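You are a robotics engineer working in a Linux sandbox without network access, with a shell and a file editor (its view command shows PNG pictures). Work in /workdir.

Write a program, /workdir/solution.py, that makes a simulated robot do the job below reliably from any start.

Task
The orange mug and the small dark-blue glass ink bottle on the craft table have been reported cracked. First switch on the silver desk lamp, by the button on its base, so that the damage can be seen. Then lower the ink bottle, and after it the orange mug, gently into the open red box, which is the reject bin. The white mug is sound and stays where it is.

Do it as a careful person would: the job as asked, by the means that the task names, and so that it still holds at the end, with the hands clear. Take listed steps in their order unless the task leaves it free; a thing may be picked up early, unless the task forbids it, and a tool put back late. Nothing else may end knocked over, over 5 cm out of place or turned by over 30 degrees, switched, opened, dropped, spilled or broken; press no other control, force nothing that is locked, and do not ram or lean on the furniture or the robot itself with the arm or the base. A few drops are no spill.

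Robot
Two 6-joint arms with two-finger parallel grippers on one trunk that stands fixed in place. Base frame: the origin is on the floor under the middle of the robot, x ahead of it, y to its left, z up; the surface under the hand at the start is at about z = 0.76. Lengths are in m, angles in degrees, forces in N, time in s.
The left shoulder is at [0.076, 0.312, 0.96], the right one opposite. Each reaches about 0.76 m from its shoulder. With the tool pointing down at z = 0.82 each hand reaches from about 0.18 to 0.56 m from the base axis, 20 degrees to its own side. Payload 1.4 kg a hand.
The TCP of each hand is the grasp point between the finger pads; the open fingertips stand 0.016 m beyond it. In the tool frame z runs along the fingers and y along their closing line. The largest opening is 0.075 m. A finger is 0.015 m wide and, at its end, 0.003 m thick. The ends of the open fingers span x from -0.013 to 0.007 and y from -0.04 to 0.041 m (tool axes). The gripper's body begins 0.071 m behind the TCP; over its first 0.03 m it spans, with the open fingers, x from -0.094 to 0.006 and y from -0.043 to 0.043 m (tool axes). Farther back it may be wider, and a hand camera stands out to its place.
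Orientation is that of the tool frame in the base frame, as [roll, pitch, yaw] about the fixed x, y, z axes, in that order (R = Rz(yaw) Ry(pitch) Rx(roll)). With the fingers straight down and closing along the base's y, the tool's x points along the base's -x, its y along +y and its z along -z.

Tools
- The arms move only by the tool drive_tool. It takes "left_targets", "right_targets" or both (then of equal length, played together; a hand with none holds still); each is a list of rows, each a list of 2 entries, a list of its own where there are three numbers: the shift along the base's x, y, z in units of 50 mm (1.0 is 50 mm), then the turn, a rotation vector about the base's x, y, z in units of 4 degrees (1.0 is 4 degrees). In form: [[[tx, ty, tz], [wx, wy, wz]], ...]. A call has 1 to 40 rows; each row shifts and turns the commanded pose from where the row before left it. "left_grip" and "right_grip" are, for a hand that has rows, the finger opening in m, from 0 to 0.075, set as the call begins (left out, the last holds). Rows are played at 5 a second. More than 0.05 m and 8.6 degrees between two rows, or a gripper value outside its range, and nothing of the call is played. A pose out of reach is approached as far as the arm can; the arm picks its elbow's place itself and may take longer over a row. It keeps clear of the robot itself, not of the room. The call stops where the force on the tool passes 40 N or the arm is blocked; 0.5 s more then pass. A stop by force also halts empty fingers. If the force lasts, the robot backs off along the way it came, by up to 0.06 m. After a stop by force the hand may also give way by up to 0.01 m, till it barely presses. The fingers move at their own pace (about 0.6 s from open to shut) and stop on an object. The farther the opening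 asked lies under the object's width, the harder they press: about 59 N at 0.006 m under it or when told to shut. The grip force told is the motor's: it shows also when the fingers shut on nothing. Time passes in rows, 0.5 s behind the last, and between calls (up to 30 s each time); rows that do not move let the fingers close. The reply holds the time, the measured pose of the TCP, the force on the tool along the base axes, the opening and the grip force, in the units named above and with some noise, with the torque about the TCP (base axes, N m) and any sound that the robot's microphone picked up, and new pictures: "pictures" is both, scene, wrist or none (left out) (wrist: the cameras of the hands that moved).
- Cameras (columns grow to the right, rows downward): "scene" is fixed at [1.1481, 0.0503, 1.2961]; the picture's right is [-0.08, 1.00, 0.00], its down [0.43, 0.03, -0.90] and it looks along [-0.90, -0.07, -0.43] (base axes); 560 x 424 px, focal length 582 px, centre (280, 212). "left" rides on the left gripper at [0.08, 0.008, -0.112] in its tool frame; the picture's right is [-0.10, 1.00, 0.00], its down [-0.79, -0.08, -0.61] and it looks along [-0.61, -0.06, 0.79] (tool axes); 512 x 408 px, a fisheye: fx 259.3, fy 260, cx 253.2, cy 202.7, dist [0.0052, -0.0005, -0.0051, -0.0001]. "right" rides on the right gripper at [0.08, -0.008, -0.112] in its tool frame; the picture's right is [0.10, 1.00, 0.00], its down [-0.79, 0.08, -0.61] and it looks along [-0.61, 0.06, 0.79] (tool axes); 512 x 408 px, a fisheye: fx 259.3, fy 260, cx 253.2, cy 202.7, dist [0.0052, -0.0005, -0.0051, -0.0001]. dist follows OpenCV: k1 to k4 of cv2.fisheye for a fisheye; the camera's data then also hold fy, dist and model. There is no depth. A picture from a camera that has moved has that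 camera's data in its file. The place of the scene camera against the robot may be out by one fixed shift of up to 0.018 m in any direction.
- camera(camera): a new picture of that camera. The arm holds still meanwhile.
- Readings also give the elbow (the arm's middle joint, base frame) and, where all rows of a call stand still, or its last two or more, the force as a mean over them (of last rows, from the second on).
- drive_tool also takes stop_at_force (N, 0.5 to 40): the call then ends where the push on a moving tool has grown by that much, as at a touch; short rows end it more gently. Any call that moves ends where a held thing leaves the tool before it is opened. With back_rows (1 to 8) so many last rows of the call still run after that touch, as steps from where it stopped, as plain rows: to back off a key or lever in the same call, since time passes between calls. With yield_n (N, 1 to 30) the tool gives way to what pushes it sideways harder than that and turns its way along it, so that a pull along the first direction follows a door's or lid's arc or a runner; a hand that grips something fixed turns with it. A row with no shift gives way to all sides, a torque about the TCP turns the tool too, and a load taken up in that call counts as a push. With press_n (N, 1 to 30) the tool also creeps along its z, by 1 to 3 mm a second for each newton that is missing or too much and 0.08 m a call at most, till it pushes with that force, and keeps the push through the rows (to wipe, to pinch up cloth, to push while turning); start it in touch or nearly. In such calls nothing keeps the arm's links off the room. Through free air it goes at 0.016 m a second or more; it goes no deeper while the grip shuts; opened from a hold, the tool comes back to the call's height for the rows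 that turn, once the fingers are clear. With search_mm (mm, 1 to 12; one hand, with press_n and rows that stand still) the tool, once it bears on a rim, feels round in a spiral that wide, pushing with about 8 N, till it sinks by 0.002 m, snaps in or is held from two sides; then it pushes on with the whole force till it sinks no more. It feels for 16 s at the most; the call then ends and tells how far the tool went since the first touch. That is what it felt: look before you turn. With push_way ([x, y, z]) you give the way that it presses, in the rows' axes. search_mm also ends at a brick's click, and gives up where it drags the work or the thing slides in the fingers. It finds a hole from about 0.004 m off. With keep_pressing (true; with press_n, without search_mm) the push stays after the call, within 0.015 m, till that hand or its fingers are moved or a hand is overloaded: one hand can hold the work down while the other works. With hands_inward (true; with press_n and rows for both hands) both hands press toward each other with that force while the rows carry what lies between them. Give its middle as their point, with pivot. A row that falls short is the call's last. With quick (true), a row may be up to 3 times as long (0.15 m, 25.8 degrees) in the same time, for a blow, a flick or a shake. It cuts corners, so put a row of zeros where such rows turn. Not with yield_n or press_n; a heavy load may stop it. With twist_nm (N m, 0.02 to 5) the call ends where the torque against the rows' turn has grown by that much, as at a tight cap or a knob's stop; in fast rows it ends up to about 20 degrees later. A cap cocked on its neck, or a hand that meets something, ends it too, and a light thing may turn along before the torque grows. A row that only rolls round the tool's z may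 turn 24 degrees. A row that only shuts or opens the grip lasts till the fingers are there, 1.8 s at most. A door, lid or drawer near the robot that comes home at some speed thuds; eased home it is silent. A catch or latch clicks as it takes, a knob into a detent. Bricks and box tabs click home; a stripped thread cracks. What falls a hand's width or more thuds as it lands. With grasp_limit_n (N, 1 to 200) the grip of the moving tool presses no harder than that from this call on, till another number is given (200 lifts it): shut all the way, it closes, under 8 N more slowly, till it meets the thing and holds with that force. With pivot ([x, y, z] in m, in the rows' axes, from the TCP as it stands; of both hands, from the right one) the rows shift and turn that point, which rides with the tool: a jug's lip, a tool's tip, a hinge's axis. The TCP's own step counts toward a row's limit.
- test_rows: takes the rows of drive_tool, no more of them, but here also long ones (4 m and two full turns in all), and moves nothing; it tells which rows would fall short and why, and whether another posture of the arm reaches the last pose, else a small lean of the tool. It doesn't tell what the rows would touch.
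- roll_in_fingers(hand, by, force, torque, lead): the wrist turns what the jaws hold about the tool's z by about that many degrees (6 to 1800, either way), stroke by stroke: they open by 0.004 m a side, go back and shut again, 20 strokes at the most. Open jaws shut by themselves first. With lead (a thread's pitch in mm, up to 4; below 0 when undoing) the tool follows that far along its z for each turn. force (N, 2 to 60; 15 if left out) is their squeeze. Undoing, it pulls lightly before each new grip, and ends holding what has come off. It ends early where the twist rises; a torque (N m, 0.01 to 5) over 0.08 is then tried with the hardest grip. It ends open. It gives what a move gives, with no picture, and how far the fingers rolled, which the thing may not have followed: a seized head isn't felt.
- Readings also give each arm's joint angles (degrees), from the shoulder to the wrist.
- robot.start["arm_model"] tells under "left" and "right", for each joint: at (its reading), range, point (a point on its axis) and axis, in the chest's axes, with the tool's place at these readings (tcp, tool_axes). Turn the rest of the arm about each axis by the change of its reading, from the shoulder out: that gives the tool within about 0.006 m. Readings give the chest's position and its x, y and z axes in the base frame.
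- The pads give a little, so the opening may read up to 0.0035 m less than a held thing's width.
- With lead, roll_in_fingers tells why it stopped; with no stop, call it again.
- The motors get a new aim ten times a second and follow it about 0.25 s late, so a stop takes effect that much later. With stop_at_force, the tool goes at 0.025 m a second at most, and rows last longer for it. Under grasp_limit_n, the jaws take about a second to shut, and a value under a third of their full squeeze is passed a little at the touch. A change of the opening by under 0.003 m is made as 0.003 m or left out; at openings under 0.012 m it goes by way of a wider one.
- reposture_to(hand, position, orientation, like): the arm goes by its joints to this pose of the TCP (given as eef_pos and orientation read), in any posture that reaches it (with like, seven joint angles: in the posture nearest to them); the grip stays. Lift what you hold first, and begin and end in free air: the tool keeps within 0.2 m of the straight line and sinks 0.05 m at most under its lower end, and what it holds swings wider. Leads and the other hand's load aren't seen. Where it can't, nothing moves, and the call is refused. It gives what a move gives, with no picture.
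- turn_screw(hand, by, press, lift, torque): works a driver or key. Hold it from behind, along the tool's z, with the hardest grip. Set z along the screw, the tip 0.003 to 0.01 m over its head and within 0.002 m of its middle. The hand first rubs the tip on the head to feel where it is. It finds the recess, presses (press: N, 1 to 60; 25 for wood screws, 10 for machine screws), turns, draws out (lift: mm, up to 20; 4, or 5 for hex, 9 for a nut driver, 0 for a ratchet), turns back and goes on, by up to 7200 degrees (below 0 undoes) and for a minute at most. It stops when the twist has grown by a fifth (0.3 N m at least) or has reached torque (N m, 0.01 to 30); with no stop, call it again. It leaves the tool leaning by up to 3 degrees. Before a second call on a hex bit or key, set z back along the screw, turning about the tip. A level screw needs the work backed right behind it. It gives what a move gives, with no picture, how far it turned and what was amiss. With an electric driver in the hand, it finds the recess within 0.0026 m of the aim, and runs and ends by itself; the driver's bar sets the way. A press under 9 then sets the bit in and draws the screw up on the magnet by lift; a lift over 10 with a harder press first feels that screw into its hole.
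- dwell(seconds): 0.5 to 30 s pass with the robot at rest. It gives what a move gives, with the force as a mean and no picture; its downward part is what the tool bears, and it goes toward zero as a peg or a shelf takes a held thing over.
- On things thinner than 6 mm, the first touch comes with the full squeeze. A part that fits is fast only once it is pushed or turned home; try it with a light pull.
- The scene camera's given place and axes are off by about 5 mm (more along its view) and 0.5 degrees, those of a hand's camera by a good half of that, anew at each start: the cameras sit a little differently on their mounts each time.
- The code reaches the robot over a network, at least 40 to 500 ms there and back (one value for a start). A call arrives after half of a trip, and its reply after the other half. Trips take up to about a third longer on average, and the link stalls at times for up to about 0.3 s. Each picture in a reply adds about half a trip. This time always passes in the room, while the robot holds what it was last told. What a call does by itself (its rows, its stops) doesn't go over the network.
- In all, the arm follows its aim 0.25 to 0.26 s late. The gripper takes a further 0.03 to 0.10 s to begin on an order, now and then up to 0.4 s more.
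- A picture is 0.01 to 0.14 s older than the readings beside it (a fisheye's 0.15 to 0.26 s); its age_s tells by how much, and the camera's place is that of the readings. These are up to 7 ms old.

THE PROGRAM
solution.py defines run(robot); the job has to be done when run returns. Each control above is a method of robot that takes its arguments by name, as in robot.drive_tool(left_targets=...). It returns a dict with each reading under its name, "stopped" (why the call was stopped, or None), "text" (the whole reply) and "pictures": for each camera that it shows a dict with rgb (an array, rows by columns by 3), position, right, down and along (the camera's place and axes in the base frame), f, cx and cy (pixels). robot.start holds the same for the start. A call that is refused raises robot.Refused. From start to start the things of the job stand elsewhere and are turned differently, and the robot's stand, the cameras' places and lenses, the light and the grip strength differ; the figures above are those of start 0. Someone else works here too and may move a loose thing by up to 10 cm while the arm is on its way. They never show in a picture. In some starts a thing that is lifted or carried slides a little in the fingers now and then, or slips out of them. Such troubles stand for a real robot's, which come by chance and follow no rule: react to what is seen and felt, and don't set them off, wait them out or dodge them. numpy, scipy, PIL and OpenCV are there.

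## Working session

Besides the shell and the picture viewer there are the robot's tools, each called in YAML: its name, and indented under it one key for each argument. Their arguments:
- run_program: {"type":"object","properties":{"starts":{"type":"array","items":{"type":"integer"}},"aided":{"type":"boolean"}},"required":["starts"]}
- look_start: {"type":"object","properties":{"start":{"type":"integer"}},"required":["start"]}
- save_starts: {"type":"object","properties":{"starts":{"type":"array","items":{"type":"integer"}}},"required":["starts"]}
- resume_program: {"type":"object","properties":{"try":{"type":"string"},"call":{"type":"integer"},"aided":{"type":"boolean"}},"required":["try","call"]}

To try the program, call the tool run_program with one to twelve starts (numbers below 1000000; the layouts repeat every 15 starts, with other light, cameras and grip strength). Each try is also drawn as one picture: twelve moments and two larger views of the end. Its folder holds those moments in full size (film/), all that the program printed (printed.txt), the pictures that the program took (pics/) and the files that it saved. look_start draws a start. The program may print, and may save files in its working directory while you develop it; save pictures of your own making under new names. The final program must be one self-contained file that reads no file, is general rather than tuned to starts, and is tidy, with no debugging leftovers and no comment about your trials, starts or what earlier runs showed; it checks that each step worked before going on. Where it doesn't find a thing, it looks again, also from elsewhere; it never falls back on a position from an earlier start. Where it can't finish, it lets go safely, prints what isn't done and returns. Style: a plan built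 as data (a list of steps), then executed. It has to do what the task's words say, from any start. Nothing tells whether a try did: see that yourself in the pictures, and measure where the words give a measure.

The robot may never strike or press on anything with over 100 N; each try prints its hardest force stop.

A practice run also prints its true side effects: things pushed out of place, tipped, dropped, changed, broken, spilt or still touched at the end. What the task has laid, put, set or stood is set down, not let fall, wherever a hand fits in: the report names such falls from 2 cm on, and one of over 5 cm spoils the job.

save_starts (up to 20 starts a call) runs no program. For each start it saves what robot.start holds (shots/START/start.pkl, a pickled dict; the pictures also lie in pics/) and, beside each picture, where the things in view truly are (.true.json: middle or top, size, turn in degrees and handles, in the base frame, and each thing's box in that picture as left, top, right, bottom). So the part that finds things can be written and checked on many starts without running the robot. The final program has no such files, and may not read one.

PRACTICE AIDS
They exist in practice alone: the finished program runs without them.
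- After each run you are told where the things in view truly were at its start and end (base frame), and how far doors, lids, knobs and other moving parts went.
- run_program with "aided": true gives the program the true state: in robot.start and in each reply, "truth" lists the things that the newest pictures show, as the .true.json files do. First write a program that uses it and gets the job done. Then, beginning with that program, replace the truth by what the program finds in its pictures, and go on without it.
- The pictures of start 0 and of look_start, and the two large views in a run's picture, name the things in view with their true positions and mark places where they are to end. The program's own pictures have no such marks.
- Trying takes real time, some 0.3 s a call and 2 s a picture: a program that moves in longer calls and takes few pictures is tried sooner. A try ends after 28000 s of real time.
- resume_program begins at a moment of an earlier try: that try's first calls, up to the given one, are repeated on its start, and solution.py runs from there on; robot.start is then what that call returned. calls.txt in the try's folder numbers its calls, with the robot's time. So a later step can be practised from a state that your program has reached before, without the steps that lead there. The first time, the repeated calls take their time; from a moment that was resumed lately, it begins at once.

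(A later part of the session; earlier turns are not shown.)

run_program:
  starts: [510,511,512,513,514,515,516,517,519,520,521,522]

```text
start 510: the program ran to its end; ended at 148 s after 89 calls; force stops 0; side effects: none; picture: runs/046_start510/film.png
truly, at the start (base frame, m): desk lamp switch middle [0.453, 0.227, 0.782], slid to -0.0 (shut 0.0, open 0.002); blue ink bottle middle [0.42, 0.06, 0.794], turned -90.0 degrees; open gift box middle [0.466, -0.138, 0.8], turned 173.0 degrees; gift mug middle [0.523, 0.052, 0.805], turned -167.0 degrees; lid middle [0.42, 0.06, 0.823], turned -90.0 degrees; desk lamp middle [0.5, 0.299, 0.988], turned 180.0 degrees; transfer mug middle [0.499, -0.34, 0.805], turned 0.0 degrees
truly, at the end (base frame, m): desk lamp switch middle [0.453, 0.227, 0.782], slid to -0.0 (shut 0.0, open 0.002); blue ink bottle middle [0.513, -0.117, 0.798], turned -94.0 degrees; open gift box middle [0.466, -0.138, 0.8], turned 173.0 degrees; gift mug middle [0.442, -0.145, 0.809], turned 129.0 degrees; desk lamp middle [0.5, 0.299, 0.988], turned 180.0 degrees; lid middle [0.513, -0.117, 0.827], turned -94.0 degrees; transfer mug middle [0.499, -0.34, 0.805], turned 0.0 degrees
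truly, parts that move: desk lamp switch slides from 0 (shut) to 2 (open) mm: -0 at the start, -0 to 1.2 on the way, -0 at the end
Done: find the things on the table
Done: switch on the desk lamp
Done: take the left hand clear
Done: lower the ink bottle into the red box
Done: lower the orange mug into the red box
Done: take the right hand clear

start 511: the program ran to its end; ended at 158 s after 91 calls; force stops 0; side effects: none; picture: runs/046_start511/film.png
truly, at the start (base frame, m): desk lamp switch middle [0.403, 0.177, 0.782], slid to -0.0 (shut 0.0, open 0.002); blue ink bottle middle [0.37, 0.01, 0.794], turned -90.0 degrees; open gift box middle [0.432, -0.226, 0.8], turned 176.0 degrees; gift mug middle [0.509, 0.03, 0.805], turned 0.0 degrees; desk lamp middle [0.45, 0.249, 0.988], turned 180.0 degrees; lid middle [0.37, 0.01, 0.823], turned -90.0 degrees; transfer mug middle [0.449, -0.39, 0.805], turned 0.0 degrees; marker pen middle [0.59, -0.09, 0.769], turned -82.0 degrees; roll of washi tape middle [0.6, -0.23, 0.767], turned -90.0 degrees; invitation box middle [0.635, 0.2, 0.766], turned -93.0 degrees; glue stick middle [0.61, 0.03, 0.808], turned -90.0 degrees; roll of washi tape middle [0.6, -0.33, 0.767], turned -90.0 degrees
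truly, at the end (base frame, m): desk lamp switch middle [0.403, 0.177, 0.782], slid to -0.0 (shut 0.0, open 0.002); blue ink bottle middle [0.4, -0.218, 0.798], turned -134.0 degrees; open gift box middle [0.432, -0.227, 0.8], turned 176.0 degrees; gift mug middle [0.477, -0.241, 0.809], turned -79.0 degrees; lid middle [0.4, -0.218, 0.827], turned -134.0 degrees; desk lamp middle [0.45, 0.249, 0.988], turned 180.0 degrees; transfer mug middle [0.449, -0.39, 0.805], turned 0.0 degrees
truly, parts that move: desk lamp switch slides from 0 (shut) to 2 (open) mm: -0 at the start, -0 to 1.2 on the way, -0 at the end
Done: find the things on the table
Done: switch on the desk lamp
Done: take the left hand clear
Done: lower the ink bottle into the red box
Done: lower the orange mug into the red box
Done: take the right hand clear

start 512: the program ran to its end; ended at 174 s after 90 calls; force stops 0; side effects: none; picture: runs/046_start512/film.png
truly, at the start (base frame, m): desk lamp switch middle [0.353, 0.127, 0.782], slid to -0.0 (shut 0.0, open 0.002); blue ink bottle middle [0.32, -0.04, 0.794], turned -90.0 degrees; open gift box middle [0.314, -0.239, 0.8], turned -53.0 degrees; gift mug middle [0.459, -0.02, 0.805], turned 0.0 degrees; lid middle [0.32, -0.04, 0.823], turned -90.0 degrees; transfer mug middle [0.399, -0.44, 0.805], turned 0.0 degrees; roll of washi tape middle [0.55, -0.28, 0.767], turned -90.0 degrees; marker pen middle [0.54, -0.14, 0.769], turned -82.0 degrees; roll of washi tape middle [0.55, -0.38, 0.767], turned -90.0 degrees; desk lamp middle [0.4, 0.199, 0.988], turned 180.0 degrees; roll of washi tape middle [0.58, -0.33, 0.767], turned -90.0 degrees; pencil middle [0.585, -0.14, 0.764], turned -95.0 degrees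; glue stick middle [0.56, -0.02, 0.808], turned -90.0 degrees; pulp coaster middle [0.57, 0.5, 0.761], turned -90.0 degrees
truly, at the end (base frame, m): desk lamp switch middle [0.353, 0.127, 0.782], slid to -0.0 (shut 0.0, open 0.002); blue ink bottle middle [0.291, -0.276, 0.798], turned -69.0 degrees; open gift box middle [0.314, -0.239, 0.8], turned -53.0 degrees; gift mug middle [0.348, -0.218, 0.809], turned -27.0 degrees; lid middle [0.291, -0.276, 0.827], turned -69.0 degrees; desk lamp middle [0.4, 0.199, 0.988], turned 180.0 degrees; transfer mug middle [0.399, -0.44, 0.805], turned 0.0 degrees; pulp coaster middle [0.57, 0.5, 0.761], turned -90.0 degrees; invitation box middle [0.6, 0.32, 0.766], turned -91.0 degrees; marker pen middle [0.54, -0.14, 0.769], turned -82.0 degrees; roll of washi tape middle [0.55, -0.28, 0.767], turned -90.0 degrees; glue stick middle [0.56, -0.02, 0.808], turned -90.0 degrees
truly, parts that move: desk lamp switch slides from 0 (shut) to 2 (open) mm: -0 at the start, -0 to 1.5 on the way, -0 at the end
Done: find the things on the table
Done: switch on the desk lamp
Done: take the left hand clear
Done: lower the ink bottle into the red box
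Done: lower the orange mug into the red box
Done: take the right hand clear

start 513: the program ran to its end; ended at 142 s after 82 calls; force stops 0; side effects: none; picture: runs/046_start513/film.png
truly, at the start (base frame, m): desk lamp switch middle [0.403, 0.227, 0.782], slid to -0.0 (shut 0.0, open 0.002); blue ink bottle middle [0.37, 0.06, 0.794], turned -90.0 degrees; open gift box middle [0.354, -0.178, 0.8], turned -7.0 degrees; gift mug middle [0.488, 0.023, 0.805], turned 89.0 degrees; lid middle [0.37, 0.06, 0.823], turned -90.0 degrees; transfer mug middle [0.449, -0.34, 0.805], turned 0.0 degrees; desk lamp middle [0.45, 0.299, 0.988], turned 180.0 degrees; roll of washi tape middle [0.6, -0.18, 0.767], turned -90.0 degrees; marker pen middle [0.59, -0.04, 0.769], turned -82.0 degrees; roll of washi tape middle [0.6, -0.28, 0.767], turned -90.0 degrees; roll of washi tape middle [0.63, -0.23, 0.767], turned -90.0 degrees; pencil middle [0.635, -0.04, 0.764], turned -95.0 degrees
truly, at the end (base frame, m): desk lamp switch middle [0.403, 0.227, 0.782], slid to -0.0 (shut 0.0, open 0.002); blue ink bottle middle [0.314, -0.187, 0.798], turned -148.0 degrees; open gift box middle [0.354, -0.178, 0.8], turned -7.0 degrees; gift mug middle [0.394, -0.157, 0.809], turned 58.0 degrees; lid middle [0.314, -0.187, 0.827], turned -148.0 degrees; desk lamp middle [0.45, 0.299, 0.988], turned 180.0 degrees; transfer mug middle [0.449, -0.34, 0.805], turned 0.0 degrees; invitation box middle [0.65, 0.42, 0.766], turned -91.0 degrees
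truly, parts that move: desk lamp switch slides from 0 (shut) to 2 (open) mm: -0 at the start, -0 to 0.8 on the way, -0 at the end
Done: find the things on the table
Done: switch on the desk lamp
Done: take the left hand clear
Done: lower the ink bottle into the red box
Done: lower the orange mug into the red box
Done: take the right hand clear

start 514: the program ran to its end; ended at 156 s after 94 calls; force stops 0; side effects: none; picture: runs/046_start514/film.png
truly, at the start (base frame, m): desk lamp switch middle [0.453, 0.227, 0.782], slid to -0.0 (shut 0.0, open 0.002); blue ink bottle middle [0.42, 0.06, 0.794], turned -90.0 degrees; open gift box middle [0.455, -0.15, 0.8], turned 43.0 degrees; gift mug middle [0.559, 0.08, 0.805], turned 0.0 degrees; lid middle [0.42, 0.06, 0.823], turned -90.0 degrees; desk lamp middle [0.5, 0.299, 0.988], turned 180.0 degrees; transfer mug middle [0.499, -0.34, 0.805], turned 0.0 degrees; glue stick middle [0.66, 0.08, 0.808], turned -90.0 degrees
truly, at the end (base frame, m): desk lamp switch middle [0.453, 0.227, 0.782], slid to -0.0 (shut 0.0, open 0.002); blue ink bottle middle [0.48, -0.122, 0.798], turned -82.0 degrees; open gift box middle [0.455, -0.15, 0.8], turned 43.0 degrees; gift mug middle [0.448, -0.161, 0.809], turned -6.0 degrees; desk lamp middle [0.5, 0.299, 0.988], turned 180.0 degrees; lid middle [0.48, -0.122, 0.827], turned -82.0 degrees; transfer mug middle [0.499, -0.34, 0.805], turned 0.0 degrees
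truly, parts that move: desk lamp switch slides from 0 (shut) to 2 (open) mm: -0 at the start, -0 to 0.8 on the way, -0 at the end
Done: find the things on the table
Done: switch on the desk lamp
Done: take the left hand clear
Done: lower the ink bottle into the red box
Done: lower the orange mug into the red box
Done: take the right hand clear

start 515: the program ran to its end; ended at 162 s after 87 calls; force stops 0; side effects: none; picture: runs/046_start515/film.png
truly, at the start (base frame, m): desk lamp switch middle [0.353, 0.127, 0.782], slid to -0.0 (shut 0.0, open 0.002); blue ink bottle middle [0.32, -0.04, 0.794], turned -90.0 degrees; open gift box middle [0.304, -0.175, 0.8], turned 3.0 degrees; gift mug middle [0.459, -0.02, 0.805], turned 0.0 degrees; lid middle [0.32, -0.04, 0.823], turned -90.0 degrees; transfer mug middle [0.399, -0.44, 0.805], turned 0.0 degrees; roll of washi tape middle [0.55, -0.28, 0.767], turned -90.0 degrees; marker pen middle [0.54, -0.14, 0.769], turned -82.0 degrees; roll of washi tape middle [0.55, -0.38, 0.767], turned -90.0 degrees; roll of washi tape middle [0.58, -0.33, 0.767], turned -90.0 degrees; pencil middle [0.585, -0.14, 0.764], turned -95.0 degrees; glue stick middle [0.56, -0.02, 0.808], turned -90.0 degrees; desk lamp middle [0.4, 0.199, 0.988], turned 180.0 degrees; pulp coaster middle [0.57, 0.5, 0.761], turned -90.0 degrees
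truly, at the end (base frame, m): desk lamp switch middle [0.353, 0.127, 0.782], slid to -0.0 (shut 0.0, open 0.002); blue ink bottle middle [0.295, -0.218, 0.798], turned -93.0 degrees; open gift box middle [0.304, -0.175, 0.8], turned 3.0 degrees; gift mug middle [0.33, -0.14, 0.809], turned 20.0 degrees; lid middle [0.295, -0.218, 0.827], turned -93.0 degrees; desk lamp middle [0.4, 0.199, 0.988], turned 180.0 degrees; transfer mug middle [0.399, -0.44, 0.805], turned 0.0 degrees; pulp coaster middle [0.57, 0.5, 0.761], turned -90.0 degrees; invitation box middle [0.6, 0.32, 0.766], turned -91.0 degrees; marker pen middle [0.54, -0.14, 0.769], turned -82.0 degrees; roll of washi tape middle [0.55, -0.28, 0.767], turned -90.0 degrees; glue stick middle [0.56, -0.02, 0.808], turned -90.0 degrees
truly, parts that move: desk lamp switch slides from 0 (shut) to 2 (open) mm: -0 at the start, -0 to 1.2 on the way, -0 at the end
Done: find the things on the table
Done: switch on the desk lamp
Done: take the left hand clear
Done: lower the ink bottle into the red box
Done: lower the orange mug into the red box
Done: take the right hand clear

start 516: the program ran to its end; ended at 136 s after 84 calls; force stops 0; side effects: none; picture: runs/046_start516/film.png
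truly, at the start (base frame, m): desk lamp switch middle [0.453, 0.127, 0.782], slid to -0.0 (shut 0.0, open 0.002); blue ink bottle middle [0.42, -0.04, 0.794], turned -90.0 degrees; open gift box middle [0.482, -0.229, 0.8], turned 112.0 degrees; gift mug middle [0.559, -0.02, 0.805], turned 0.0 degrees; lid middle [0.42, -0.04, 0.823], turned -90.0 degrees; desk lamp middle [0.5, 0.199, 0.988], turned 180.0 degrees; transfer mug middle [0.499, -0.44, 0.805], turned 0.0 degrees
truly, at the end (base frame, m): desk lamp switch middle [0.453, 0.127, 0.782], slid to -0.0 (shut 0.0, open 0.002); blue ink bottle middle [0.516, -0.208, 0.798], turned -106.0 degrees; open gift box middle [0.482, -0.229, 0.8], turned 112.0 degrees; gift mug middle [0.479, -0.25, 0.809], turned -3.0 degrees; lid middle [0.516, -0.208, 0.827], turned -106.0 degrees; desk lamp middle [0.5, 0.199, 0.988], turned 180.0 degrees; transfer mug middle [0.499, -0.44, 0.805], turned 0.0 degrees
truly, parts that move: desk lamp switch slides from 0 (shut) to 2 (open) mm: -0 at the start, -0 to 0.9 on the way, -0 at the end
Done: find the things on the table
Done: switch on the desk lamp
Done: take the left hand clear
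Done: lower the ink bottle into the red box
Done: lower the orange mug into the red box
Done: take the right hand clear

start 517: the program ran to its end; ended at 181 s after 106 calls; force stops 0; side effects: none; picture: runs/046_start517/film.png
truly, at the start (base frame, m): desk lamp switch middle [0.503, 0.177, 0.782], slid to -0.0 (shut 0.0, open 0.002); blue ink bottle middle [0.47, 0.01, 0.794], turned -90.0 degrees; open gift box middle [0.466, -0.188, 0.8], turned -125.0 degrees; gift mug middle [0.609, 0.03, 0.805], turned 0.0 degrees; lid middle [0.47, 0.01, 0.823], turned -90.0 degrees; desk lamp middle [0.55, 0.249, 0.988], turned -180.0 degrees
truly, at the end (base frame, m): desk lamp switch middle [0.503, 0.177, 0.782], slid to -0.0 (shut 0.0, open 0.002); blue ink bottle middle [0.431, -0.213, 0.798], turned -69.0 degrees; open gift box middle [0.466, -0.188, 0.8], turned -125.0 degrees; gift mug middle [0.496, -0.156, 0.809], turned -13.0 degrees; lid middle [0.431, -0.213, 0.827], turned -69.0 degrees; desk lamp middle [0.55, 0.249, 0.988], turned -180.0 degrees; transfer mug middle [0.549, -0.39, 0.805], turned 0.0 degrees
truly, parts that move: desk lamp switch slides from 0 (shut) to 2 (open) mm: -0 at the start, -0 to 0.6 on the way, -0 at the end
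Done: find the things on the table
Done: switch on the desk lamp
Done: take the left hand clear
Trouble (lower the ink bottle into the red box): the hand does not come to rest over the box
Done: lower the ink bottle into the red box
Done: lower the orange mug into the red box
Done: take the right hand clear

start 519: the program ran to its end; ended at 169 s after 90 calls; force stops 0; side effects: none; picture: runs/046_start519/film.png
truly, at the start (base frame, m): desk lamp switch middle [0.403, 0.177, 0.782], slid to -0.0 (shut 0.0, open 0.002); blue ink bottle middle [0.37, 0.01, 0.794], turned -90.0 degrees; open gift box middle [0.423, -0.184, 0.8], turned -21.0 degrees; gift mug middle [0.509, 0.03, 0.805], turned 0.0 degrees; lid middle [0.37, 0.01, 0.823], turned -90.0 degrees; desk lamp middle [0.45, 0.249, 0.988], turned 180.0 degrees; transfer mug middle [0.449, -0.39, 0.805], turned 0.0 degrees; marker pen middle [0.59, -0.09, 0.769], turned -82.0 degrees; roll of washi tape middle [0.6, -0.23, 0.767], turned -90.0 degrees; roll of washi tape middle [0.6, -0.33, 0.767], turned -90.0 degrees; glue stick middle [0.61, 0.03, 0.808], turned -90.0 degrees; roll of washi tape middle [0.63, -0.28, 0.767], turned -90.0 degrees; pencil middle [0.635, -0.09, 0.764], turned -95.0 degrees
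truly, at the end (base frame, m): desk lamp switch middle [0.403, 0.177, 0.782], slid to -0.0 (shut 0.0, open 0.002); blue ink bottle middle [0.459, -0.193, 0.798], turned -157.0 degrees; open gift box middle [0.423, -0.184, 0.8], turned -20.0 degrees; gift mug middle [0.4, -0.2, 0.809], turned -43.0 degrees; desk lamp middle [0.45, 0.249, 0.988], turned 180.0 degrees; lid middle [0.459, -0.193, 0.827], turned -157.0 degrees; transfer mug middle [0.449, -0.39, 0.805], turned 0.0 degrees; invitation box middle [0.65, 0.37, 0.766], turned -91.0 degrees; pulp coaster middle [0.62, 0.55, 0.761], turned -90.0 degrees
truly, parts that move: desk lamp switch slides from 0 (shut) to 2 (open) mm: -0 at the start, -0 to 0.9 on the way, -0 at the end
Done: find the things on the table
Done: switch on the desk lamp
Done: take the left hand clear
Done: lower the ink bottle into the red box
Done: lower the orange mug into the red box
Done: take the right hand clear

start 520: the program ran to its end; ended at 140 s after 84 calls; force stops 0; side effects: none; picture: runs/046_start520/film.png
truly, at the start (base frame, m): desk lamp switch middle [0.403, 0.227, 0.782], slid to -0.0 (shut 0.0, open 0.002); blue ink bottle middle [0.37, 0.06, 0.794], turned -90.0 degrees; open gift box middle [0.351, -0.155, 0.8], turned -10.0 degrees; gift mug middle [0.509, 0.08, 0.805], turned 0.0 degrees; lid middle [0.37, 0.06, 0.823], turned -90.0 degrees; desk lamp middle [0.45, 0.299, 0.988], turned 180.0 degrees; transfer mug middle [0.449, -0.34, 0.805], turned 0.0 degrees; marker pen middle [0.59, -0.04, 0.769], turned -82.0 degrees; roll of washi tape middle [0.6, -0.18, 0.767], turned -90.0 degrees
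truly, at the end (base frame, m): desk lamp switch middle [0.403, 0.227, 0.782], slid to -0.0 (shut 0.0, open 0.002); blue ink bottle middle [0.384, -0.169, 0.798], turned -136.0 degrees; open gift box middle [0.351, -0.155, 0.8], turned -10.0 degrees; gift mug middle [0.359, -0.119, 0.809], turned -12.0 degrees; lid middle [0.384, -0.169, 0.827], turned -136.0 degrees; desk lamp middle [0.45, 0.299, 0.988], turned 180.0 degrees; transfer mug middle [0.449, -0.34, 0.805], turned 0.0 degrees
truly, parts that move: desk lamp switch slides from 0 (shut) to 2 (open) mm: -0 at the start, -0 to 0.9 on the way, -0 at the end
Done: find the things on the table
Done: switch on the desk lamp
Done: take the left hand clear
Done: lower the ink bottle into the red box
Done: lower the orange mug into the red box
Done: take the right hand clear

start 521: the program ran to its end; ended at 154 s after 89 calls; force stops 0; side effects: none; picture: runs/046_start521/film.png
truly, at the start (base frame, m): desk lamp switch middle [0.403, 0.127, 0.782], slid to -0.0 (shut 0.0, open 0.002); blue ink bottle middle [0.37, -0.04, 0.794], turned -90.0 degrees; open gift box middle [0.438, -0.261, 0.8], turned 105.0 degrees; gift mug middle [0.489, -0.059, 0.805], turned -27.0 degrees; desk lamp middle [0.45, 0.199, 0.988], turned 180.0 degrees; lid middle [0.37, -0.04, 0.823], turned -90.0 degrees; transfer mug middle [0.449, -0.44, 0.805], turned 0.0 degrees; invitation box middle [0.635, 0.15, 0.766], turned -93.0 degrees; invitation box middle [0.65, 0.32, 0.766], turned -91.0 degrees; roll of washi tape middle [0.6, -0.28, 0.767], turned -90.0 degrees; marker pen middle [0.59, -0.14, 0.769], turned -82.0 degrees; glue stick middle [0.61, -0.02, 0.808], turned -90.0 degrees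; roll of washi tape middle [0.6, -0.38, 0.767], turned -90.0 degrees; roll of washi tape middle [0.63, -0.33, 0.767], turned -90.0 degrees; pulp coaster middle [0.62, 0.5, 0.761], turned -90.0 degrees; pencil middle [0.635, -0.14, 0.764], turned -95.0 degrees
truly, at the end (base frame, m): desk lamp switch middle [0.403, 0.127, 0.782], slid to -0.0 (shut 0.0, open 0.002); blue ink bottle middle [0.476, -0.273, 0.798], turned -97.0 degrees; open gift box middle [0.438, -0.261, 0.8], turned 105.0 degrees; gift mug middle [0.426, -0.238, 0.809], turned 19.0 degrees; desk lamp middle [0.45, 0.199, 0.988], turned 180.0 degrees; lid middle [0.476, -0.273, 0.827], turned -97.0 degrees; transfer mug middle [0.449, -0.44, 0.805], turned 0.0 degrees; pulp coaster middle [0.62, 0.5, 0.761], turned -90.0 degrees
truly, parts that move: desk lamp switch slides from 0 (shut) to 2 (open) mm: -0 at the start, -0 to 1.7 on the way, -0 at the end
Done: find the things on the table
Done: switch on the desk lamp
Done: take the left hand clear
Done: lower the ink bottle into the red box
Done: lower the orange mug into the red box
Done: take the right hand clear

start 522: the program ran to its end; ended at 153 s after 88 calls; force stops 0; side effects: none; picture: runs/046_start522/film.png
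truly, at the start (base frame, m): desk lamp switch middle [0.453, 0.227, 0.782], slid to -0.0 (shut 0.0, open 0.002); blue ink bottle middle [0.42, 0.06, 0.794], turned -90.0 degrees; open gift box middle [0.439, -0.145, 0.8], turned 55.0 degrees; gift mug middle [0.525, 0.028, 0.805], turned -5.0 degrees; lid middle [0.42, 0.06, 0.823], turned -90.0 degrees; desk lamp middle [0.5, 0.299, 0.988], turned 180.0 degrees; transfer mug middle [0.499, -0.34, 0.805], turned 0.0 degrees; glue stick middle [0.66, 0.08, 0.808], turned -90.0 degrees
truly, at the end (base frame, m): desk lamp switch middle [0.453, 0.227, 0.782], slid to -0.0 (shut 0.0, open 0.002); blue ink bottle middle [0.478, -0.129, 0.798], turned -60.0 degrees; open gift box middle [0.439, -0.145, 0.8], turned 55.0 degrees; gift mug middle [0.417, -0.138, 0.809], turned 56.0 degrees; desk lamp middle [0.5, 0.299, 0.988], turned 180.0 degrees; lid middle [0.478, -0.129, 0.827], turned -60.0 degrees; transfer mug middle [0.499, -0.34, 0.805], turned 0.0 degrees
truly, parts that move: desk lamp switch slides from 0 (shut) to 2 (open) mm: -0 at the start, -0 to 1.2 on the way, -0 at the end
Done: find the things on the table
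Done: switch on the desk lamp
Done: take the left hand clear
Done: lower the ink bottle into the red box
Done: lower the orange mug into the red box
Done: take the right hand clear
```

```bash
cd /workdir && cat > dev/ends.py <<'E'
import sys,glob,cv2,numpy as np
tiles=[]
for r in sorted(glob.glob(f'/workdir/runs/{sys.argv[1]}_start*')):
    f=sorted(glob.glob(r+'/film/*.png')); a,b=[cv2.resize(cv2.imread(x),(264,200),interpolation=cv2.INTER_AREA) for x in (f[0],f[-1])]
    t=np.hstack([a,b,np.zeros((200,6,3),np.uint8)]); cv2.putText(t,r.split('start')[-1],(4,18),0,0.6,(0,255,255),2); tiles.append(t)
while len(tiles)%3: tiles.append(0*tiles[0])
cv2.imwrite('/workdir/dev/g.png',np.vstack([np.hstack(tiles[k:k+3]) for k in range(0,len(tiles),3)]))
E
python3 dev/ends.py 046
```

```text
(no output)
```

View /workdir/dev/g.png

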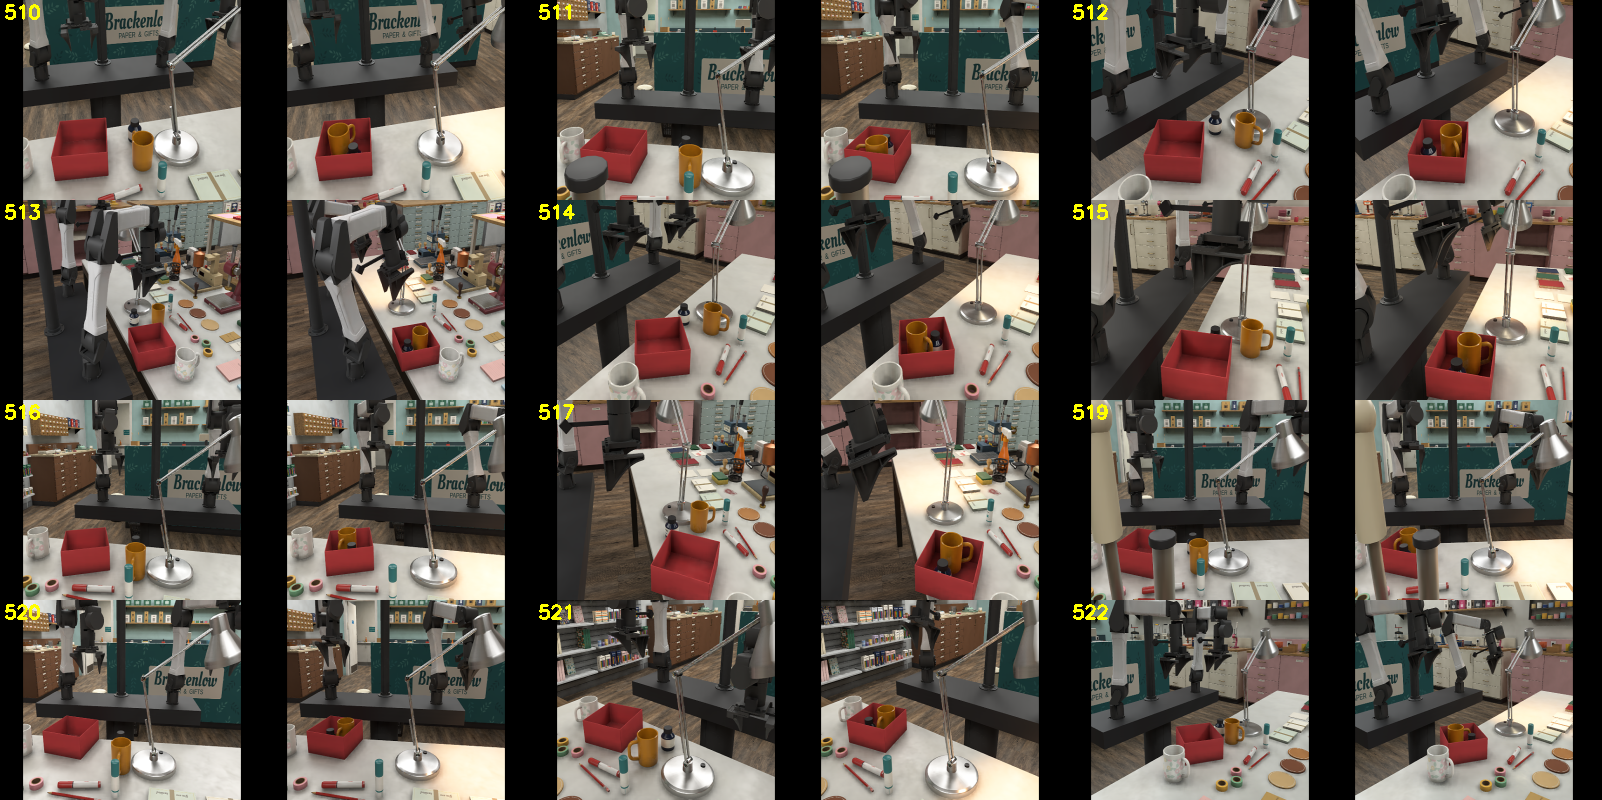

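run_program:
  starts: [523,524,533,601,602,607,619,640,655,671,688,704]

```text
start 523: the program ran to its end; ended at 170 s after 86 calls; force stops 0; side effects: none; picture: runs/047_start523/film.png
truly, at the start (base frame, m): desk lamp switch middle [0.403, 0.177, 0.782], slid to -0.0 (shut 0.0, open 0.002); blue ink bottle middle [0.37, 0.01, 0.794], turned -90.0 degrees; open gift box middle [0.411, -0.164, 0.8], turned -109.0 degrees; gift mug middle [0.484, 0.004, 0.805], turned 8.0 degrees; desk lamp middle [0.45, 0.249, 0.988], turned 180.0 degrees; lid middle [0.37, 0.01, 0.823], turned -90.0 degrees; transfer mug middle [0.449, -0.39, 0.805], turned 0.0 degrees; marker pen middle [0.59, -0.09, 0.769], turned -82.0 degrees; roll of washi tape middle [0.6, -0.23, 0.767], turned -90.0 degrees; invitation box middle [0.635, 0.2, 0.766], turned -93.0 degrees; roll of washi tape middle [0.6, -0.33, 0.767], turned -90.0 degrees; glue stick middle [0.61, 0.03, 0.808], turned -90.0 degrees; roll of washi tape middle [0.63, -0.28, 0.767], turned -90.0 degrees; pencil middle [0.635, -0.09, 0.764], turned -95.0 degrees
truly, at the end (base frame, m): desk lamp switch middle [0.403, 0.177, 0.782], slid to -0.0 (shut 0.0, open 0.002); blue ink bottle middle [0.37, -0.167, 0.798], turned -105.0 degrees; open gift box middle [0.411, -0.164, 0.8], turned -109.0 degrees; gift mug middle [0.45, -0.179, 0.809], turned -75.0 degrees; lid middle [0.37, -0.167, 0.827], turned -105.0 degrees; desk lamp middle [0.45, 0.249, 0.988], turned 180.0 degrees; transfer mug middle [0.449, -0.39, 0.805], turned 0.0 degrees; invitation box middle [0.65, 0.37, 0.766], turned -91.0 degrees
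truly, parts that move: desk lamp switch slides from 0 (shut) to 2 (open) mm: -0 at the start, -0 to 0.8 on the way, -0 at the end
Done: find the things on the table
Done: switch on the desk lamp
Done: take the left hand clear
Done: lower the ink bottle into the red box
Done: lower the orange mug into the red box
Done: take the right hand clear

start 524: the program ran to its end; ended at 151 s after 89 calls; force stops 0; side effects: none; picture: runs/047_start524/film.png
truly, at the start (base frame, m): desk lamp switch middle [0.403, 0.127, 0.782], slid to -0.0 (shut 0.0, open 0.002); blue ink bottle middle [0.37, -0.04, 0.794], turned -90.0 degrees; open gift box middle [0.368, -0.194, 0.8], turned 112.0 degrees; gift mug middle [0.509, -0.02, 0.805], turned 0.0 degrees; desk lamp middle [0.45, 0.199, 0.988], turned 180.0 degrees; lid middle [0.37, -0.04, 0.823], turned -90.0 degrees; invitation box middle [0.635, 0.15, 0.766], turned -93.0 degrees; invitation box middle [0.65, 0.32, 0.766], turned -91.0 degrees; transfer mug middle [0.449, -0.44, 0.805], turned 0.0 degrees; marker pen middle [0.59, -0.14, 0.769], turned -82.0 degrees; glue stick middle [0.61, -0.02, 0.808], turned -90.0 degrees; pulp coaster middle [0.62, 0.5, 0.761], turned -90.0 degrees; roll of washi tape middle [0.6, -0.28, 0.767], turned -90.0 degrees; pencil middle [0.635, -0.14, 0.764], turned -95.0 degrees
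truly, at the end (base frame, m): desk lamp switch middle [0.403, 0.127, 0.782], slid to -0.0 (shut 0.0, open 0.002); blue ink bottle middle [0.4, -0.175, 0.798], turned -158.0 degrees; open gift box middle [0.368, -0.194, 0.8], turned 112.0 degrees; gift mug middle [0.351, -0.202, 0.809], turned -26.0 degrees; lid middle [0.4, -0.175, 0.827], turned -158.0 degrees; desk lamp middle [0.45, 0.199, 0.988], turned 180.0 degrees; transfer mug middle [0.449, -0.44, 0.805], turned 0.0 degrees; pulp coaster middle [0.62, 0.5, 0.761], turned -90.0 degrees
truly, parts that move: desk lamp switch slides from 0 (shut) to 2 (open) mm: -0 at the start, -0 to 1 on the way, -0 at the end
Done: find the things on the table
Done: switch on the desk lamp
Done: take the left hand clear
Done: lower the ink bottle into the red box
Done: lower the orange mug into the red box
Done: take the right hand clear

start 533: the program ran to its end; ended at 144 s after 85 calls; force stops 0; side effects: none; picture: runs/047_start533/film.png
truly, at the start (base frame, m): desk lamp switch middle [0.403, 0.227, 0.782], slid to -0.0 (shut 0.0, open 0.002); blue ink bottle middle [0.37, 0.06, 0.794], turned -90.0 degrees; open gift box middle [0.382, -0.113, 0.8], turned -153.0 degrees; gift mug middle [0.509, 0.08, 0.805], turned 0.0 degrees; transfer mug middle [0.449, -0.34, 0.805], turned 0.0 degrees; roll of washi tape middle [0.6, -0.28, 0.767], turned -90.0 degrees; desk lamp middle [0.45, 0.299, 0.988], turned -180.0 degrees; lid middle [0.37, 0.06, 0.823], turned -90.0 degrees; roll of washi tape middle [0.6, -0.18, 0.767], turned -90.0 degrees; roll of washi tape middle [0.63, -0.23, 0.767], turned -90.0 degrees; memo pad middle [0.64, -0.4, 0.764], turned -91.0 degrees; marker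 pen middle [0.59, -0.04, 0.769], turned -82.0 degrees; memo pad middle [0.65, -0.51, 0.764], turned -94.0 degrees; pencil middle [0.635, -0.04, 0.764], turned -95.0 degrees; wooden gift tag middle [0.78, -0.3, 0.762], turned -94.0 degrees; glue stick middle [0.61, 0.08, 0.808], turned -90.0 degrees
truly, at the end (base frame, m): desk lamp switch middle [0.403, 0.227, 0.782], slid to -0.0 (shut 0.0, open 0.002); blue ink bottle middle [0.339, -0.119, 0.798], turned -144.0 degrees; open gift box middle [0.382, -0.113, 0.8], turned -153.0 degrees; gift mug middle [0.426, -0.097, 0.809], turned -42.0 degrees; lid middle [0.339, -0.119, 0.827], turned -144.0 degrees; desk lamp middle [0.45, 0.299, 0.988], turned -180.0 degrees; transfer mug middle [0.449, -0.34, 0.805], turned 0.0 degrees; invitation box middle [0.65, 0.42, 0.766], turned -91.0 degrees
truly, parts that move: desk lamp switch slides from 0 (shut) to 2 (open) mm: -0 at the start, -0 to 1.2 on the way, -0 at the end
Done: find the things on the table
Done: switch on the desk lamp
Done: take the left hand clear
Done: lower the ink bottle into the red box
Done: lower the orange mug into the red box
Done: take the right hand clear

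start 601: the program ran to its end; ended at 155 s after 88 calls; force stops 0; side effects: none; picture: runs/047_start601/film.png
truly, at the start (base frame, m): desk lamp switch middle [0.402, 0.178, 0.782], slid to -0.0 (shut 0.0, open 0.002); blue ink bottle middle [0.37, 0.01, 0.794], turned -90.0 degrees; open gift box middle [0.432, -0.226, 0.8], turned 176.0 degrees; gift mug middle [0.509, 0.03, 0.805], turned 0.0 degrees; lid middle [0.37, 0.01, 0.823], turned -90.0 degrees; desk lamp middle [0.45, 0.25, 0.988], turned 179.0 degrees; transfer mug middle [0.449, -0.39, 0.805], turned 0.0 degrees; marker pen middle [0.59, -0.09, 0.769], turned -82.0 degrees; roll of washi tape middle [0.6, -0.23, 0.767], turned -90.0 degrees; roll of washi tape middle [0.6, -0.33, 0.767], turned -90.0 degrees; glue stick middle [0.61, 0.03, 0.808], turned -90.0 degrees; roll of washi tape middle [0.63, -0.28, 0.767], turned -90.0 degrees
truly, at the end (base frame, m): desk lamp switch middle [0.402, 0.178, 0.782], slid to -0.0 (shut 0.0, open 0.002); blue ink bottle middle [0.402, -0.211, 0.798], turned -134.0 degrees; open gift box middle [0.432, -0.226, 0.8], turned 176.0 degrees; gift mug middle [0.466, -0.258, 0.809], turned 46.0 degrees; lid middle [0.402, -0.211, 0.827], turned -134.0 degrees; desk lamp middle [0.45, 0.25, 0.988], turned 179.0 degrees; transfer mug middle [0.448, -0.391, 0.805], turned 0.0 degrees; invitation box middle [0.65, 0.37, 0.766], turned -91.0 degrees
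truly, parts that move: desk lamp switch slides from 0 (shut) to 2 (open) mm: -0 at the start, -0 to 1.6 on the way, -0 at the end
Done: find the things on the table
Done: switch on the desk lamp
Done: take the left hand clear
Done: lower the ink bottle into the red box
Done: lower the orange mug into the red box
Done: take the right hand clear

start 602: the program ran to its end; ended at 174 s after 88 calls; force stops 0; side effects: none; picture: runs/047_start602/film.png
truly, at the start (base frame, m): desk lamp switch middle [0.353, 0.127, 0.782], slid to -0.0 (shut 0.0, open 0.002); blue ink bottle middle [0.32, -0.04, 0.794], turned -90.0 degrees; open gift box middle [0.314, -0.239, 0.8], turned -53.0 degrees; gift mug middle [0.459, -0.02, 0.805], turned 0.0 degrees; transfer mug middle [0.399, -0.44, 0.805], turned 0.0 degrees; lid middle [0.32, -0.04, 0.823], turned -90.0 degrees; roll of washi tape middle [0.55, -0.28, 0.767], turned -90.0 degrees; roll of washi tape middle [0.55, -0.38, 0.767], turned -90.0 degrees; marker pen middle [0.54, -0.14, 0.769], turned -82.0 degrees; roll of washi tape middle [0.58, -0.33, 0.767], turned -90.0 degrees; desk lamp middle [0.4, 0.199, 0.988], turned 180.0 degrees; pencil middle [0.585, -0.14, 0.764], turned -95.0 degrees; glue stick middle [0.56, -0.02, 0.808], turned -90.0 degrees; pulp coaster middle [0.57, 0.5, 0.761], turned -90.0 degrees; memo pad middle [0.59, -0.5, 0.764], turned -91.0 degrees
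truly, at the end (base frame, m): desk lamp switch middle [0.353, 0.127, 0.782], slid to -0.0 (shut 0.0, open 0.002); blue ink bottle middle [0.295, -0.275, 0.798], turned -68.0 degrees; open gift box middle [0.314, -0.239, 0.8], turned -53.0 degrees; gift mug middle [0.35, -0.219, 0.809], turned -27.0 degrees; lid middle [0.295, -0.275, 0.827], turned -68.0 degrees; desk lamp middle [0.4, 0.199, 0.988], turned 180.0 degrees; transfer mug middle [0.399, -0.44, 0.805], turned 0.0 degrees; pulp coaster middle [0.57, 0.5, 0.761], turned -90.0 degrees; invitation box middle [0.6, 0.32, 0.766], turned -91.0 degrees; marker pen middle [0.54, -0.14, 0.769], turned -82.0 degrees; roll of washi tape middle [0.55, -0.28, 0.767], turned -90.0 degrees; glue stick middle [0.56, -0.02, 0.808], turned -90.0 degrees
truly, parts that move: desk lamp switch slides from 0 (shut) to 2 (open) mm: -0 at the start, -0 to 0.8 on the way, -0 at the end
Done: find the things on the table
Done: switch on the desk lamp
Done: take the left hand clear
Done: lower the ink bottle into the red box
Done: lower the orange mug into the red box
Done: take the right hand clear

start 607: the program ran to its end; ended at 228 s after 135 calls; force stops 0; side effects: none; picture: runs/047_start607/film.png
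truly, at the start (base frame, m): desk lamp switch middle [0.503, 0.177, 0.782], slid to -0.0 (shut 0.0, open 0.002); blue ink bottle middle [0.47, 0.01, 0.794], turned -90.0 degrees; open gift box middle [0.466, -0.188, 0.8], turned -125.0 degrees; gift mug middle [0.609, 0.03, 0.805], turned 0.0 degrees; lid middle [0.47, 0.01, 0.823], turned -90.0 degrees; transfer mug middle [0.549, -0.39, 0.805], turned 0.0 degrees; desk lamp middle [0.55, 0.249, 0.988], turned 180.0 degrees
truly, at the end (base frame, m): desk lamp switch middle [0.503, 0.177, 0.782], slid to -0.0 (shut 0.0, open 0.002); blue ink bottle middle [0.485, -0.226, 0.789], turned -42.0 degrees; open gift box middle [0.466, -0.188, 0.8], turned -125.0 degrees; gift mug middle [0.495, -0.156, 0.809], turned -13.0 degrees; desk lamp middle [0.55, 0.249, 0.988], turned 180.0 degrees; lid middle [0.506, -0.206, 0.789], turned -42.0 degrees; transfer mug middle [0.549, -0.39, 0.805], turned 0.0 degrees
truly, parts that move: desk lamp switch slides from 0 (shut) to 2 (open) mm: -0 at the start, -0 to 0.9 on the way, -0 at the end
Done: find the things on the table
Done: switch on the desk lamp
Done: take the left hand clear
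Trouble (lower the ink bottle into the red box): the bottle slipped out of the fingers
Trouble (lower the ink bottle into the red box): the bottle slipped out of the fingers
Done: lower the ink bottle into the red box
Done: lower the orange mug into the red box
Done: take the right hand clear

start 619: the program ran to its end; ended at 147 s after 89 calls; force stops 0; side effects: none; picture: runs/047_start619/film.png
truly, at the start (base frame, m): desk lamp switch middle [0.453, 0.227, 0.782], slid to -0.0 (shut 0.0, open 0.002); blue ink bottle middle [0.42, 0.06, 0.794], turned -90.0 degrees; open gift box middle [0.455, -0.15, 0.8], turned 43.0 degrees; gift mug middle [0.559, 0.08, 0.805], turned 0.0 degrees; transfer mug middle [0.499, -0.34, 0.805], turned 0.0 degrees; lid middle [0.42, 0.06, 0.823], turned -90.0 degrees; desk lamp middle [0.5, 0.299, 0.988], turned -180.0 degrees; roll of washi tape middle [0.65, -0.28, 0.767], turned -90.0 degrees; roll of washi tape middle [0.65, -0.18, 0.767], turned -90.0 degrees; roll of washi tape middle [0.68, -0.23, 0.767], turned -90.0 degrees; memo pad middle [0.69, -0.4, 0.764], turned -91.0 degrees; marker pen middle [0.64, -0.04, 0.769], turned -82.0 degrees; memo pad middle [0.7, -0.51, 0.764], turned -94.0 degrees; pencil middle [0.685, -0.04, 0.764], turned -95.0 degrees; glue stick middle [0.66, 0.08, 0.808], turned -90.0 degrees
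truly, at the end (base frame, m): desk lamp switch middle [0.453, 0.227, 0.782], slid to -0.0 (shut 0.0, open 0.002); blue ink bottle middle [0.508, -0.143, 0.798], turned -98.0 degrees; open gift box middle [0.455, -0.15, 0.8], turned 43.0 degrees; gift mug middle [0.441, -0.151, 0.809], turned -86.0 degrees; desk lamp middle [0.5, 0.299, 0.988], turned -180.0 degrees; lid middle [0.508, -0.143, 0.827], turned -98.0 degrees; transfer mug middle [0.499, -0.34, 0.805], turned 0.0 degrees
truly, parts that move: desk lamp switch slides from 0 (shut) to 2 (open) mm: -0 at the start, -0 to 1.7 on the way, -0 at the end
Done: find the things on the table
Done: switch on the desk lamp
Done: take the left hand clear
Done: lower the ink bottle into the red box
Done: lower the orange mug into the red box
Done: take the right hand clear

start 640: the program ran to its end; ended at 168 s after 100 calls; force stops 0; side effects: none; picture: runs/047_start640/film.png
truly, at the start (base frame, m): desk lamp switch middle [0.403, 0.227, 0.782], slid to -0.0 (shut 0.0, open 0.002); blue ink bottle middle [0.37, 0.06, 0.794], turned -90.0 degrees; open gift box middle [0.351, -0.155, 0.8], turned -10.0 degrees; gift mug middle [0.509, 0.08, 0.805], turned 0.0 degrees; lid middle [0.37, 0.06, 0.823], turned -90.0 degrees; desk lamp middle [0.45, 0.299, 0.988], turned 180.0 degrees; transfer mug middle [0.449, -0.34, 0.805], turned 0.0 degrees; glue stick middle [0.61, 0.08, 0.808], turned -90.0 degrees; marker pen middle [0.59, -0.04, 0.769], turned -82.0 degrees; invitation box middle [0.635, 0.25, 0.766], turned -93.0 degrees; roll of washi tape middle [0.6, -0.18, 0.767], turned -90.0 degrees
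truly, at the end (base frame, m): desk lamp switch middle [0.403, 0.227, 0.782], slid to -0.0 (shut 0.0, open 0.002); blue ink bottle middle [0.383, -0.176, 0.798], turned -144.0 degrees; open gift box middle [0.351, -0.155, 0.8], turned -10.0 degrees; gift mug middle [0.364, -0.125, 0.809], turned -23.0 degrees; lid middle [0.383, -0.176, 0.827], turned -144.0 degrees; desk lamp middle [0.45, 0.299, 0.988], turned 180.0 degrees; transfer mug middle [0.449, -0.34, 0.805], turned 0.0 degrees; invitation box middle [0.65, 0.42, 0.766], turned -91.0 degrees
truly, parts that move: desk lamp switch slides from 0 (shut) to 2 (open) mm: -0 at the start, -0 to 0.8 on the way, -0 at the end
Done: find the things on the table
Done: switch on the desk lamp
Done: take the left hand clear
Done: lower the ink bottle into the red box
Done: lower the orange mug into the red box
Done: take the right hand clear

start 655: the program ran to its end; ended at 180 s after 86 calls; force stops 0; side effects: none; picture: runs/047_start655/film.png
truly, at the start (base frame, m): desk lamp switch middle [0.403, 0.227, 0.782], slid to -0.0 (shut 0.0, open 0.002); blue ink bottle middle [0.37, 0.06, 0.794], turned -90.0 degrees; open gift box middle [0.351, -0.155, 0.8], turned -10.0 degrees; gift mug middle [0.509, 0.08, 0.805], turned 0.0 degrees; transfer mug middle [0.449, -0.34, 0.805], turned 0.0 degrees; roll of washi tape middle [0.6, -0.28, 0.767], turned -90.0 degrees; roll of washi tape middle [0.6, -0.18, 0.767], turned -90.0 degrees; roll of washi tape middle [0.63, -0.23, 0.767], turned -90.0 degrees; memo pad middle [0.64, -0.4, 0.764], turned -91.0 degrees; desk lamp middle [0.45, 0.299, 0.988], turned -180.0 degrees; marker pen middle [0.59, -0.04, 0.769], turned -82.0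 degrees; memo pad middle [0.65, -0.51, 0.764], turned -94.0 degrees; lid middle [0.37, 0.06, 0.823], turned -90.0 degrees; pencil middle [0.635, -0.04, 0.764], turned -95.0 degrees; wooden gift tag middle [0.78, -0.3, 0.762], turned -94.0 degrees; wooden gift tag middle [0.78, -0.23, 0.762], turned -88.0 degrees
truly, at the end (base frame, m): desk lamp switch middle [0.403, 0.227, 0.782], slid to -0.0 (shut 0.0, open 0.002); blue ink bottle middle [0.328, -0.138, 0.798], turned -132.0 degrees; open gift box middle [0.351, -0.155, 0.8], turned -10.0 degrees; gift mug middle [0.382, -0.177, 0.809], turned 42.0 degrees; lid middle [0.328, -0.138, 0.827], turned -132.0 degrees; desk lamp middle [0.45, 0.299, 0.988], turned -180.0 degrees; transfer mug middle [0.449, -0.34, 0.805], turned 0.0 degrees; invitation box middle [0.65, 0.42, 0.766], turned -91.0 degrees
truly, parts that move: desk lamp switch slides from 0 (shut) to 2 (open) mm: -0 at the start, -0 to 2 on the way, -0 at the end
Done: find the things on the table
Done: switch on the desk lamp
Done: take the left hand clear
Done: lower the ink bottle into the red box
Done: lower the orange mug into the red box
Done: take the right hand clear

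start 671: the program ran to its end; ended at 158 s after 84 calls; force stops 0; side effects: none; picture: runs/047_start671/film.png
truly, at the start (base frame, m): desk lamp switch middle [0.403, 0.127, 0.782], slid to -0.0 (shut 0.0, open 0.002); blue ink bottle middle [0.37, -0.04, 0.794], turned -90.0 degrees; open gift box middle [0.438, -0.261, 0.8], turned 105.0 degrees; gift mug middle [0.489, -0.059, 0.805], turned -27.0 degrees; desk lamp middle [0.45, 0.199, 0.988], turned 180.0 degrees; lid middle [0.37, -0.04, 0.823], turned -90.0 degrees; transfer mug middle [0.449, -0.44, 0.805], turned 0.0 degrees; invitation box middle [0.635, 0.15, 0.766], turned -93.0 degrees; invitation box middle [0.65, 0.32, 0.766], turned -91.0 degrees; roll of washi tape middle [0.6, -0.28, 0.767], turned -90.0 degrees; marker pen middle [0.59, -0.14, 0.769], turned -82.0 degrees; roll of washi tape middle [0.6, -0.38, 0.767], turned -90.0 degrees; glue stick middle [0.61, -0.02, 0.808], turned -90.0 degrees; roll of washi tape middle [0.63, -0.33, 0.767], turned -90.0 degrees; pencil middle [0.635, -0.14, 0.764], turned -95.0 degrees; pulp coaster middle [0.62, 0.5, 0.761], turned -90.0 degrees
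truly, at the end (base frame, m): desk lamp switch middle [0.403, 0.127, 0.782], slid to -0.0 (shut 0.0, open 0.002); blue ink bottle middle [0.472, -0.247, 0.798], turned -87.0 degrees; open gift box middle [0.438, -0.261, 0.8], turned 105.0 degrees; gift mug middle [0.428, -0.286, 0.809], turned -11.0 degrees; lid middle [0.472, -0.247, 0.827], turned -87.0 degrees; desk lamp middle [0.45, 0.199, 0.988], turned 180.0 degrees; transfer mug middle [0.449, -0.44, 0.805], turned 0.0 degrees; pulp coaster middle [0.62, 0.5, 0.761], turned -90.0 degrees
truly, parts that move: desk lamp switch slides from 0 (shut) to 2 (open) mm: -0 at the start, -0 to 0.9 on the way, -0 at the end
Done: find the things on the table
Done: switch on the desk lamp
Done: take the left hand clear
Done: lower the ink bottle into the red box
Done: lower the orange mug into the red box
Done: take the right hand clear

start 688: the program ran to its end; ended at 143 s after 87 calls; force stops 0; side effects: none; picture: runs/047_start688/film.png
truly, at the start (base frame, m): desk lamp switch middle [0.403, 0.177, 0.782], slid to -0.0 (shut 0.0, open 0.002); blue ink bottle middle [0.37, 0.01, 0.794], turned -90.0 degrees; open gift box middle [0.411, -0.164, 0.8], turned -109.0 degrees; gift mug middle [0.484, 0.004, 0.805], turned 8.0 degrees; desk lamp middle [0.45, 0.249, 0.988], turned 180.0 degrees; lid middle [0.37, 0.01, 0.823], turned -90.0 degrees; transfer mug middle [0.449, -0.39, 0.805], turned 0.0 degrees; marker pen middle [0.59, -0.09, 0.769], turned -82.0 degrees; invitation box middle [0.635, 0.2, 0.766], turned -93.0 degrees; glue stick middle [0.61, 0.03, 0.808], turned -90.0 degrees; roll of washi tape middle [0.6, -0.23, 0.767], turned -90.0 degrees
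truly, at the end (base frame, m): desk lamp switch middle [0.403, 0.177, 0.782], slid to -0.0 (shut 0.0, open 0.002); blue ink bottle middle [0.369, -0.166, 0.798], turned -104.0 degrees; open gift box middle [0.411, -0.164, 0.8], turned -109.0 degrees; gift mug middle [0.449, -0.187, 0.809], turned -74.0 degrees; lid middle [0.369, -0.166, 0.827], turned -104.0 degrees; desk lamp middle [0.45, 0.249, 0.988], turned 180.0 degrees; transfer mug middle [0.449, -0.39, 0.805], turned 0.0 degrees; invitation box middle [0.65, 0.37, 0.766], turned -91.0 degrees
truly, parts that move: desk lamp switch slides from 0 (shut) to 2 (open) mm: -0 at the start, -0 to 1.4 on the way, -0 at the end
Done: find the things on the table
Done: switch on the desk lamp
Done: take the left hand clear
Done: lower the ink bottle into the red box
Done: lower the orange mug into the red box
Done: take the right hand clear

start 704: the program ran to its end; ended at 145 s after 86 calls; force stops 0; side effects: none; picture: runs/047_start704/film.png
truly, at the start (base frame, m): desk lamp switch middle [0.403, 0.127, 0.782], slid to -0.0 (shut 0.0, open 0.002); blue ink bottle middle [0.37, -0.04, 0.794], turned -90.0 degrees; open gift box middle [0.368, -0.194, 0.8], turned 112.0 degrees; gift mug middle [0.509, -0.02, 0.805], turned 0.0 degrees; desk lamp middle [0.45, 0.199, 0.988], turned 180.0 degrees; lid middle [0.37, -0.04, 0.823], turned -90.0 degrees; invitation box middle [0.635, 0.15, 0.766], turned -93.0 degrees; invitation box middle [0.65, 0.32, 0.766], turned -91.0 degrees; transfer mug middle [0.449, -0.44, 0.805], turned 0.0 degrees; marker pen middle [0.59, -0.14, 0.769], turned -82.0 degrees; glue stick middle [0.61, -0.02, 0.808], turned -90.0 degrees; pulp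 coaster middle [0.62, 0.5, 0.761], turned -90.0 degrees; roll of washi tape middle [0.6, -0.28, 0.767], turned -90.0 degrees; pencil middle [0.635, -0.14, 0.764], turned -95.0 degrees
truly, at the end (base frame, m): desk lamp switch middle [0.403, 0.127, 0.782], slid to -0.0 (shut 0.0, open 0.002); blue ink bottle middle [0.337, -0.202, 0.798], turned -159.0 degrees; open gift box middle [0.368, -0.194, 0.8], turned 112.0 degrees; gift mug middle [0.411, -0.173, 0.809], turned -43.0 degrees; lid middle [0.337, -0.202, 0.827], turned -159.0 degrees; desk lamp middle [0.45, 0.199, 0.988], turned 180.0 degrees; transfer mug middle [0.449, -0.44, 0.805], turned 0.0 degrees; pulp coaster middle [0.62, 0.5, 0.761], turned -90.0 degrees
truly, parts that move: desk lamp switch slides from 0 (shut) to 2 (open) mm: -0 at the start, -0 to 1.2 on the way, -0 at the end
Done: find the things on the table
Done: switch on the desk lamp
Done: take the left hand clear
Done: lower the ink bottle into the red box
Done: lower the orange mug into the red box
Done: take the right hand clear
```

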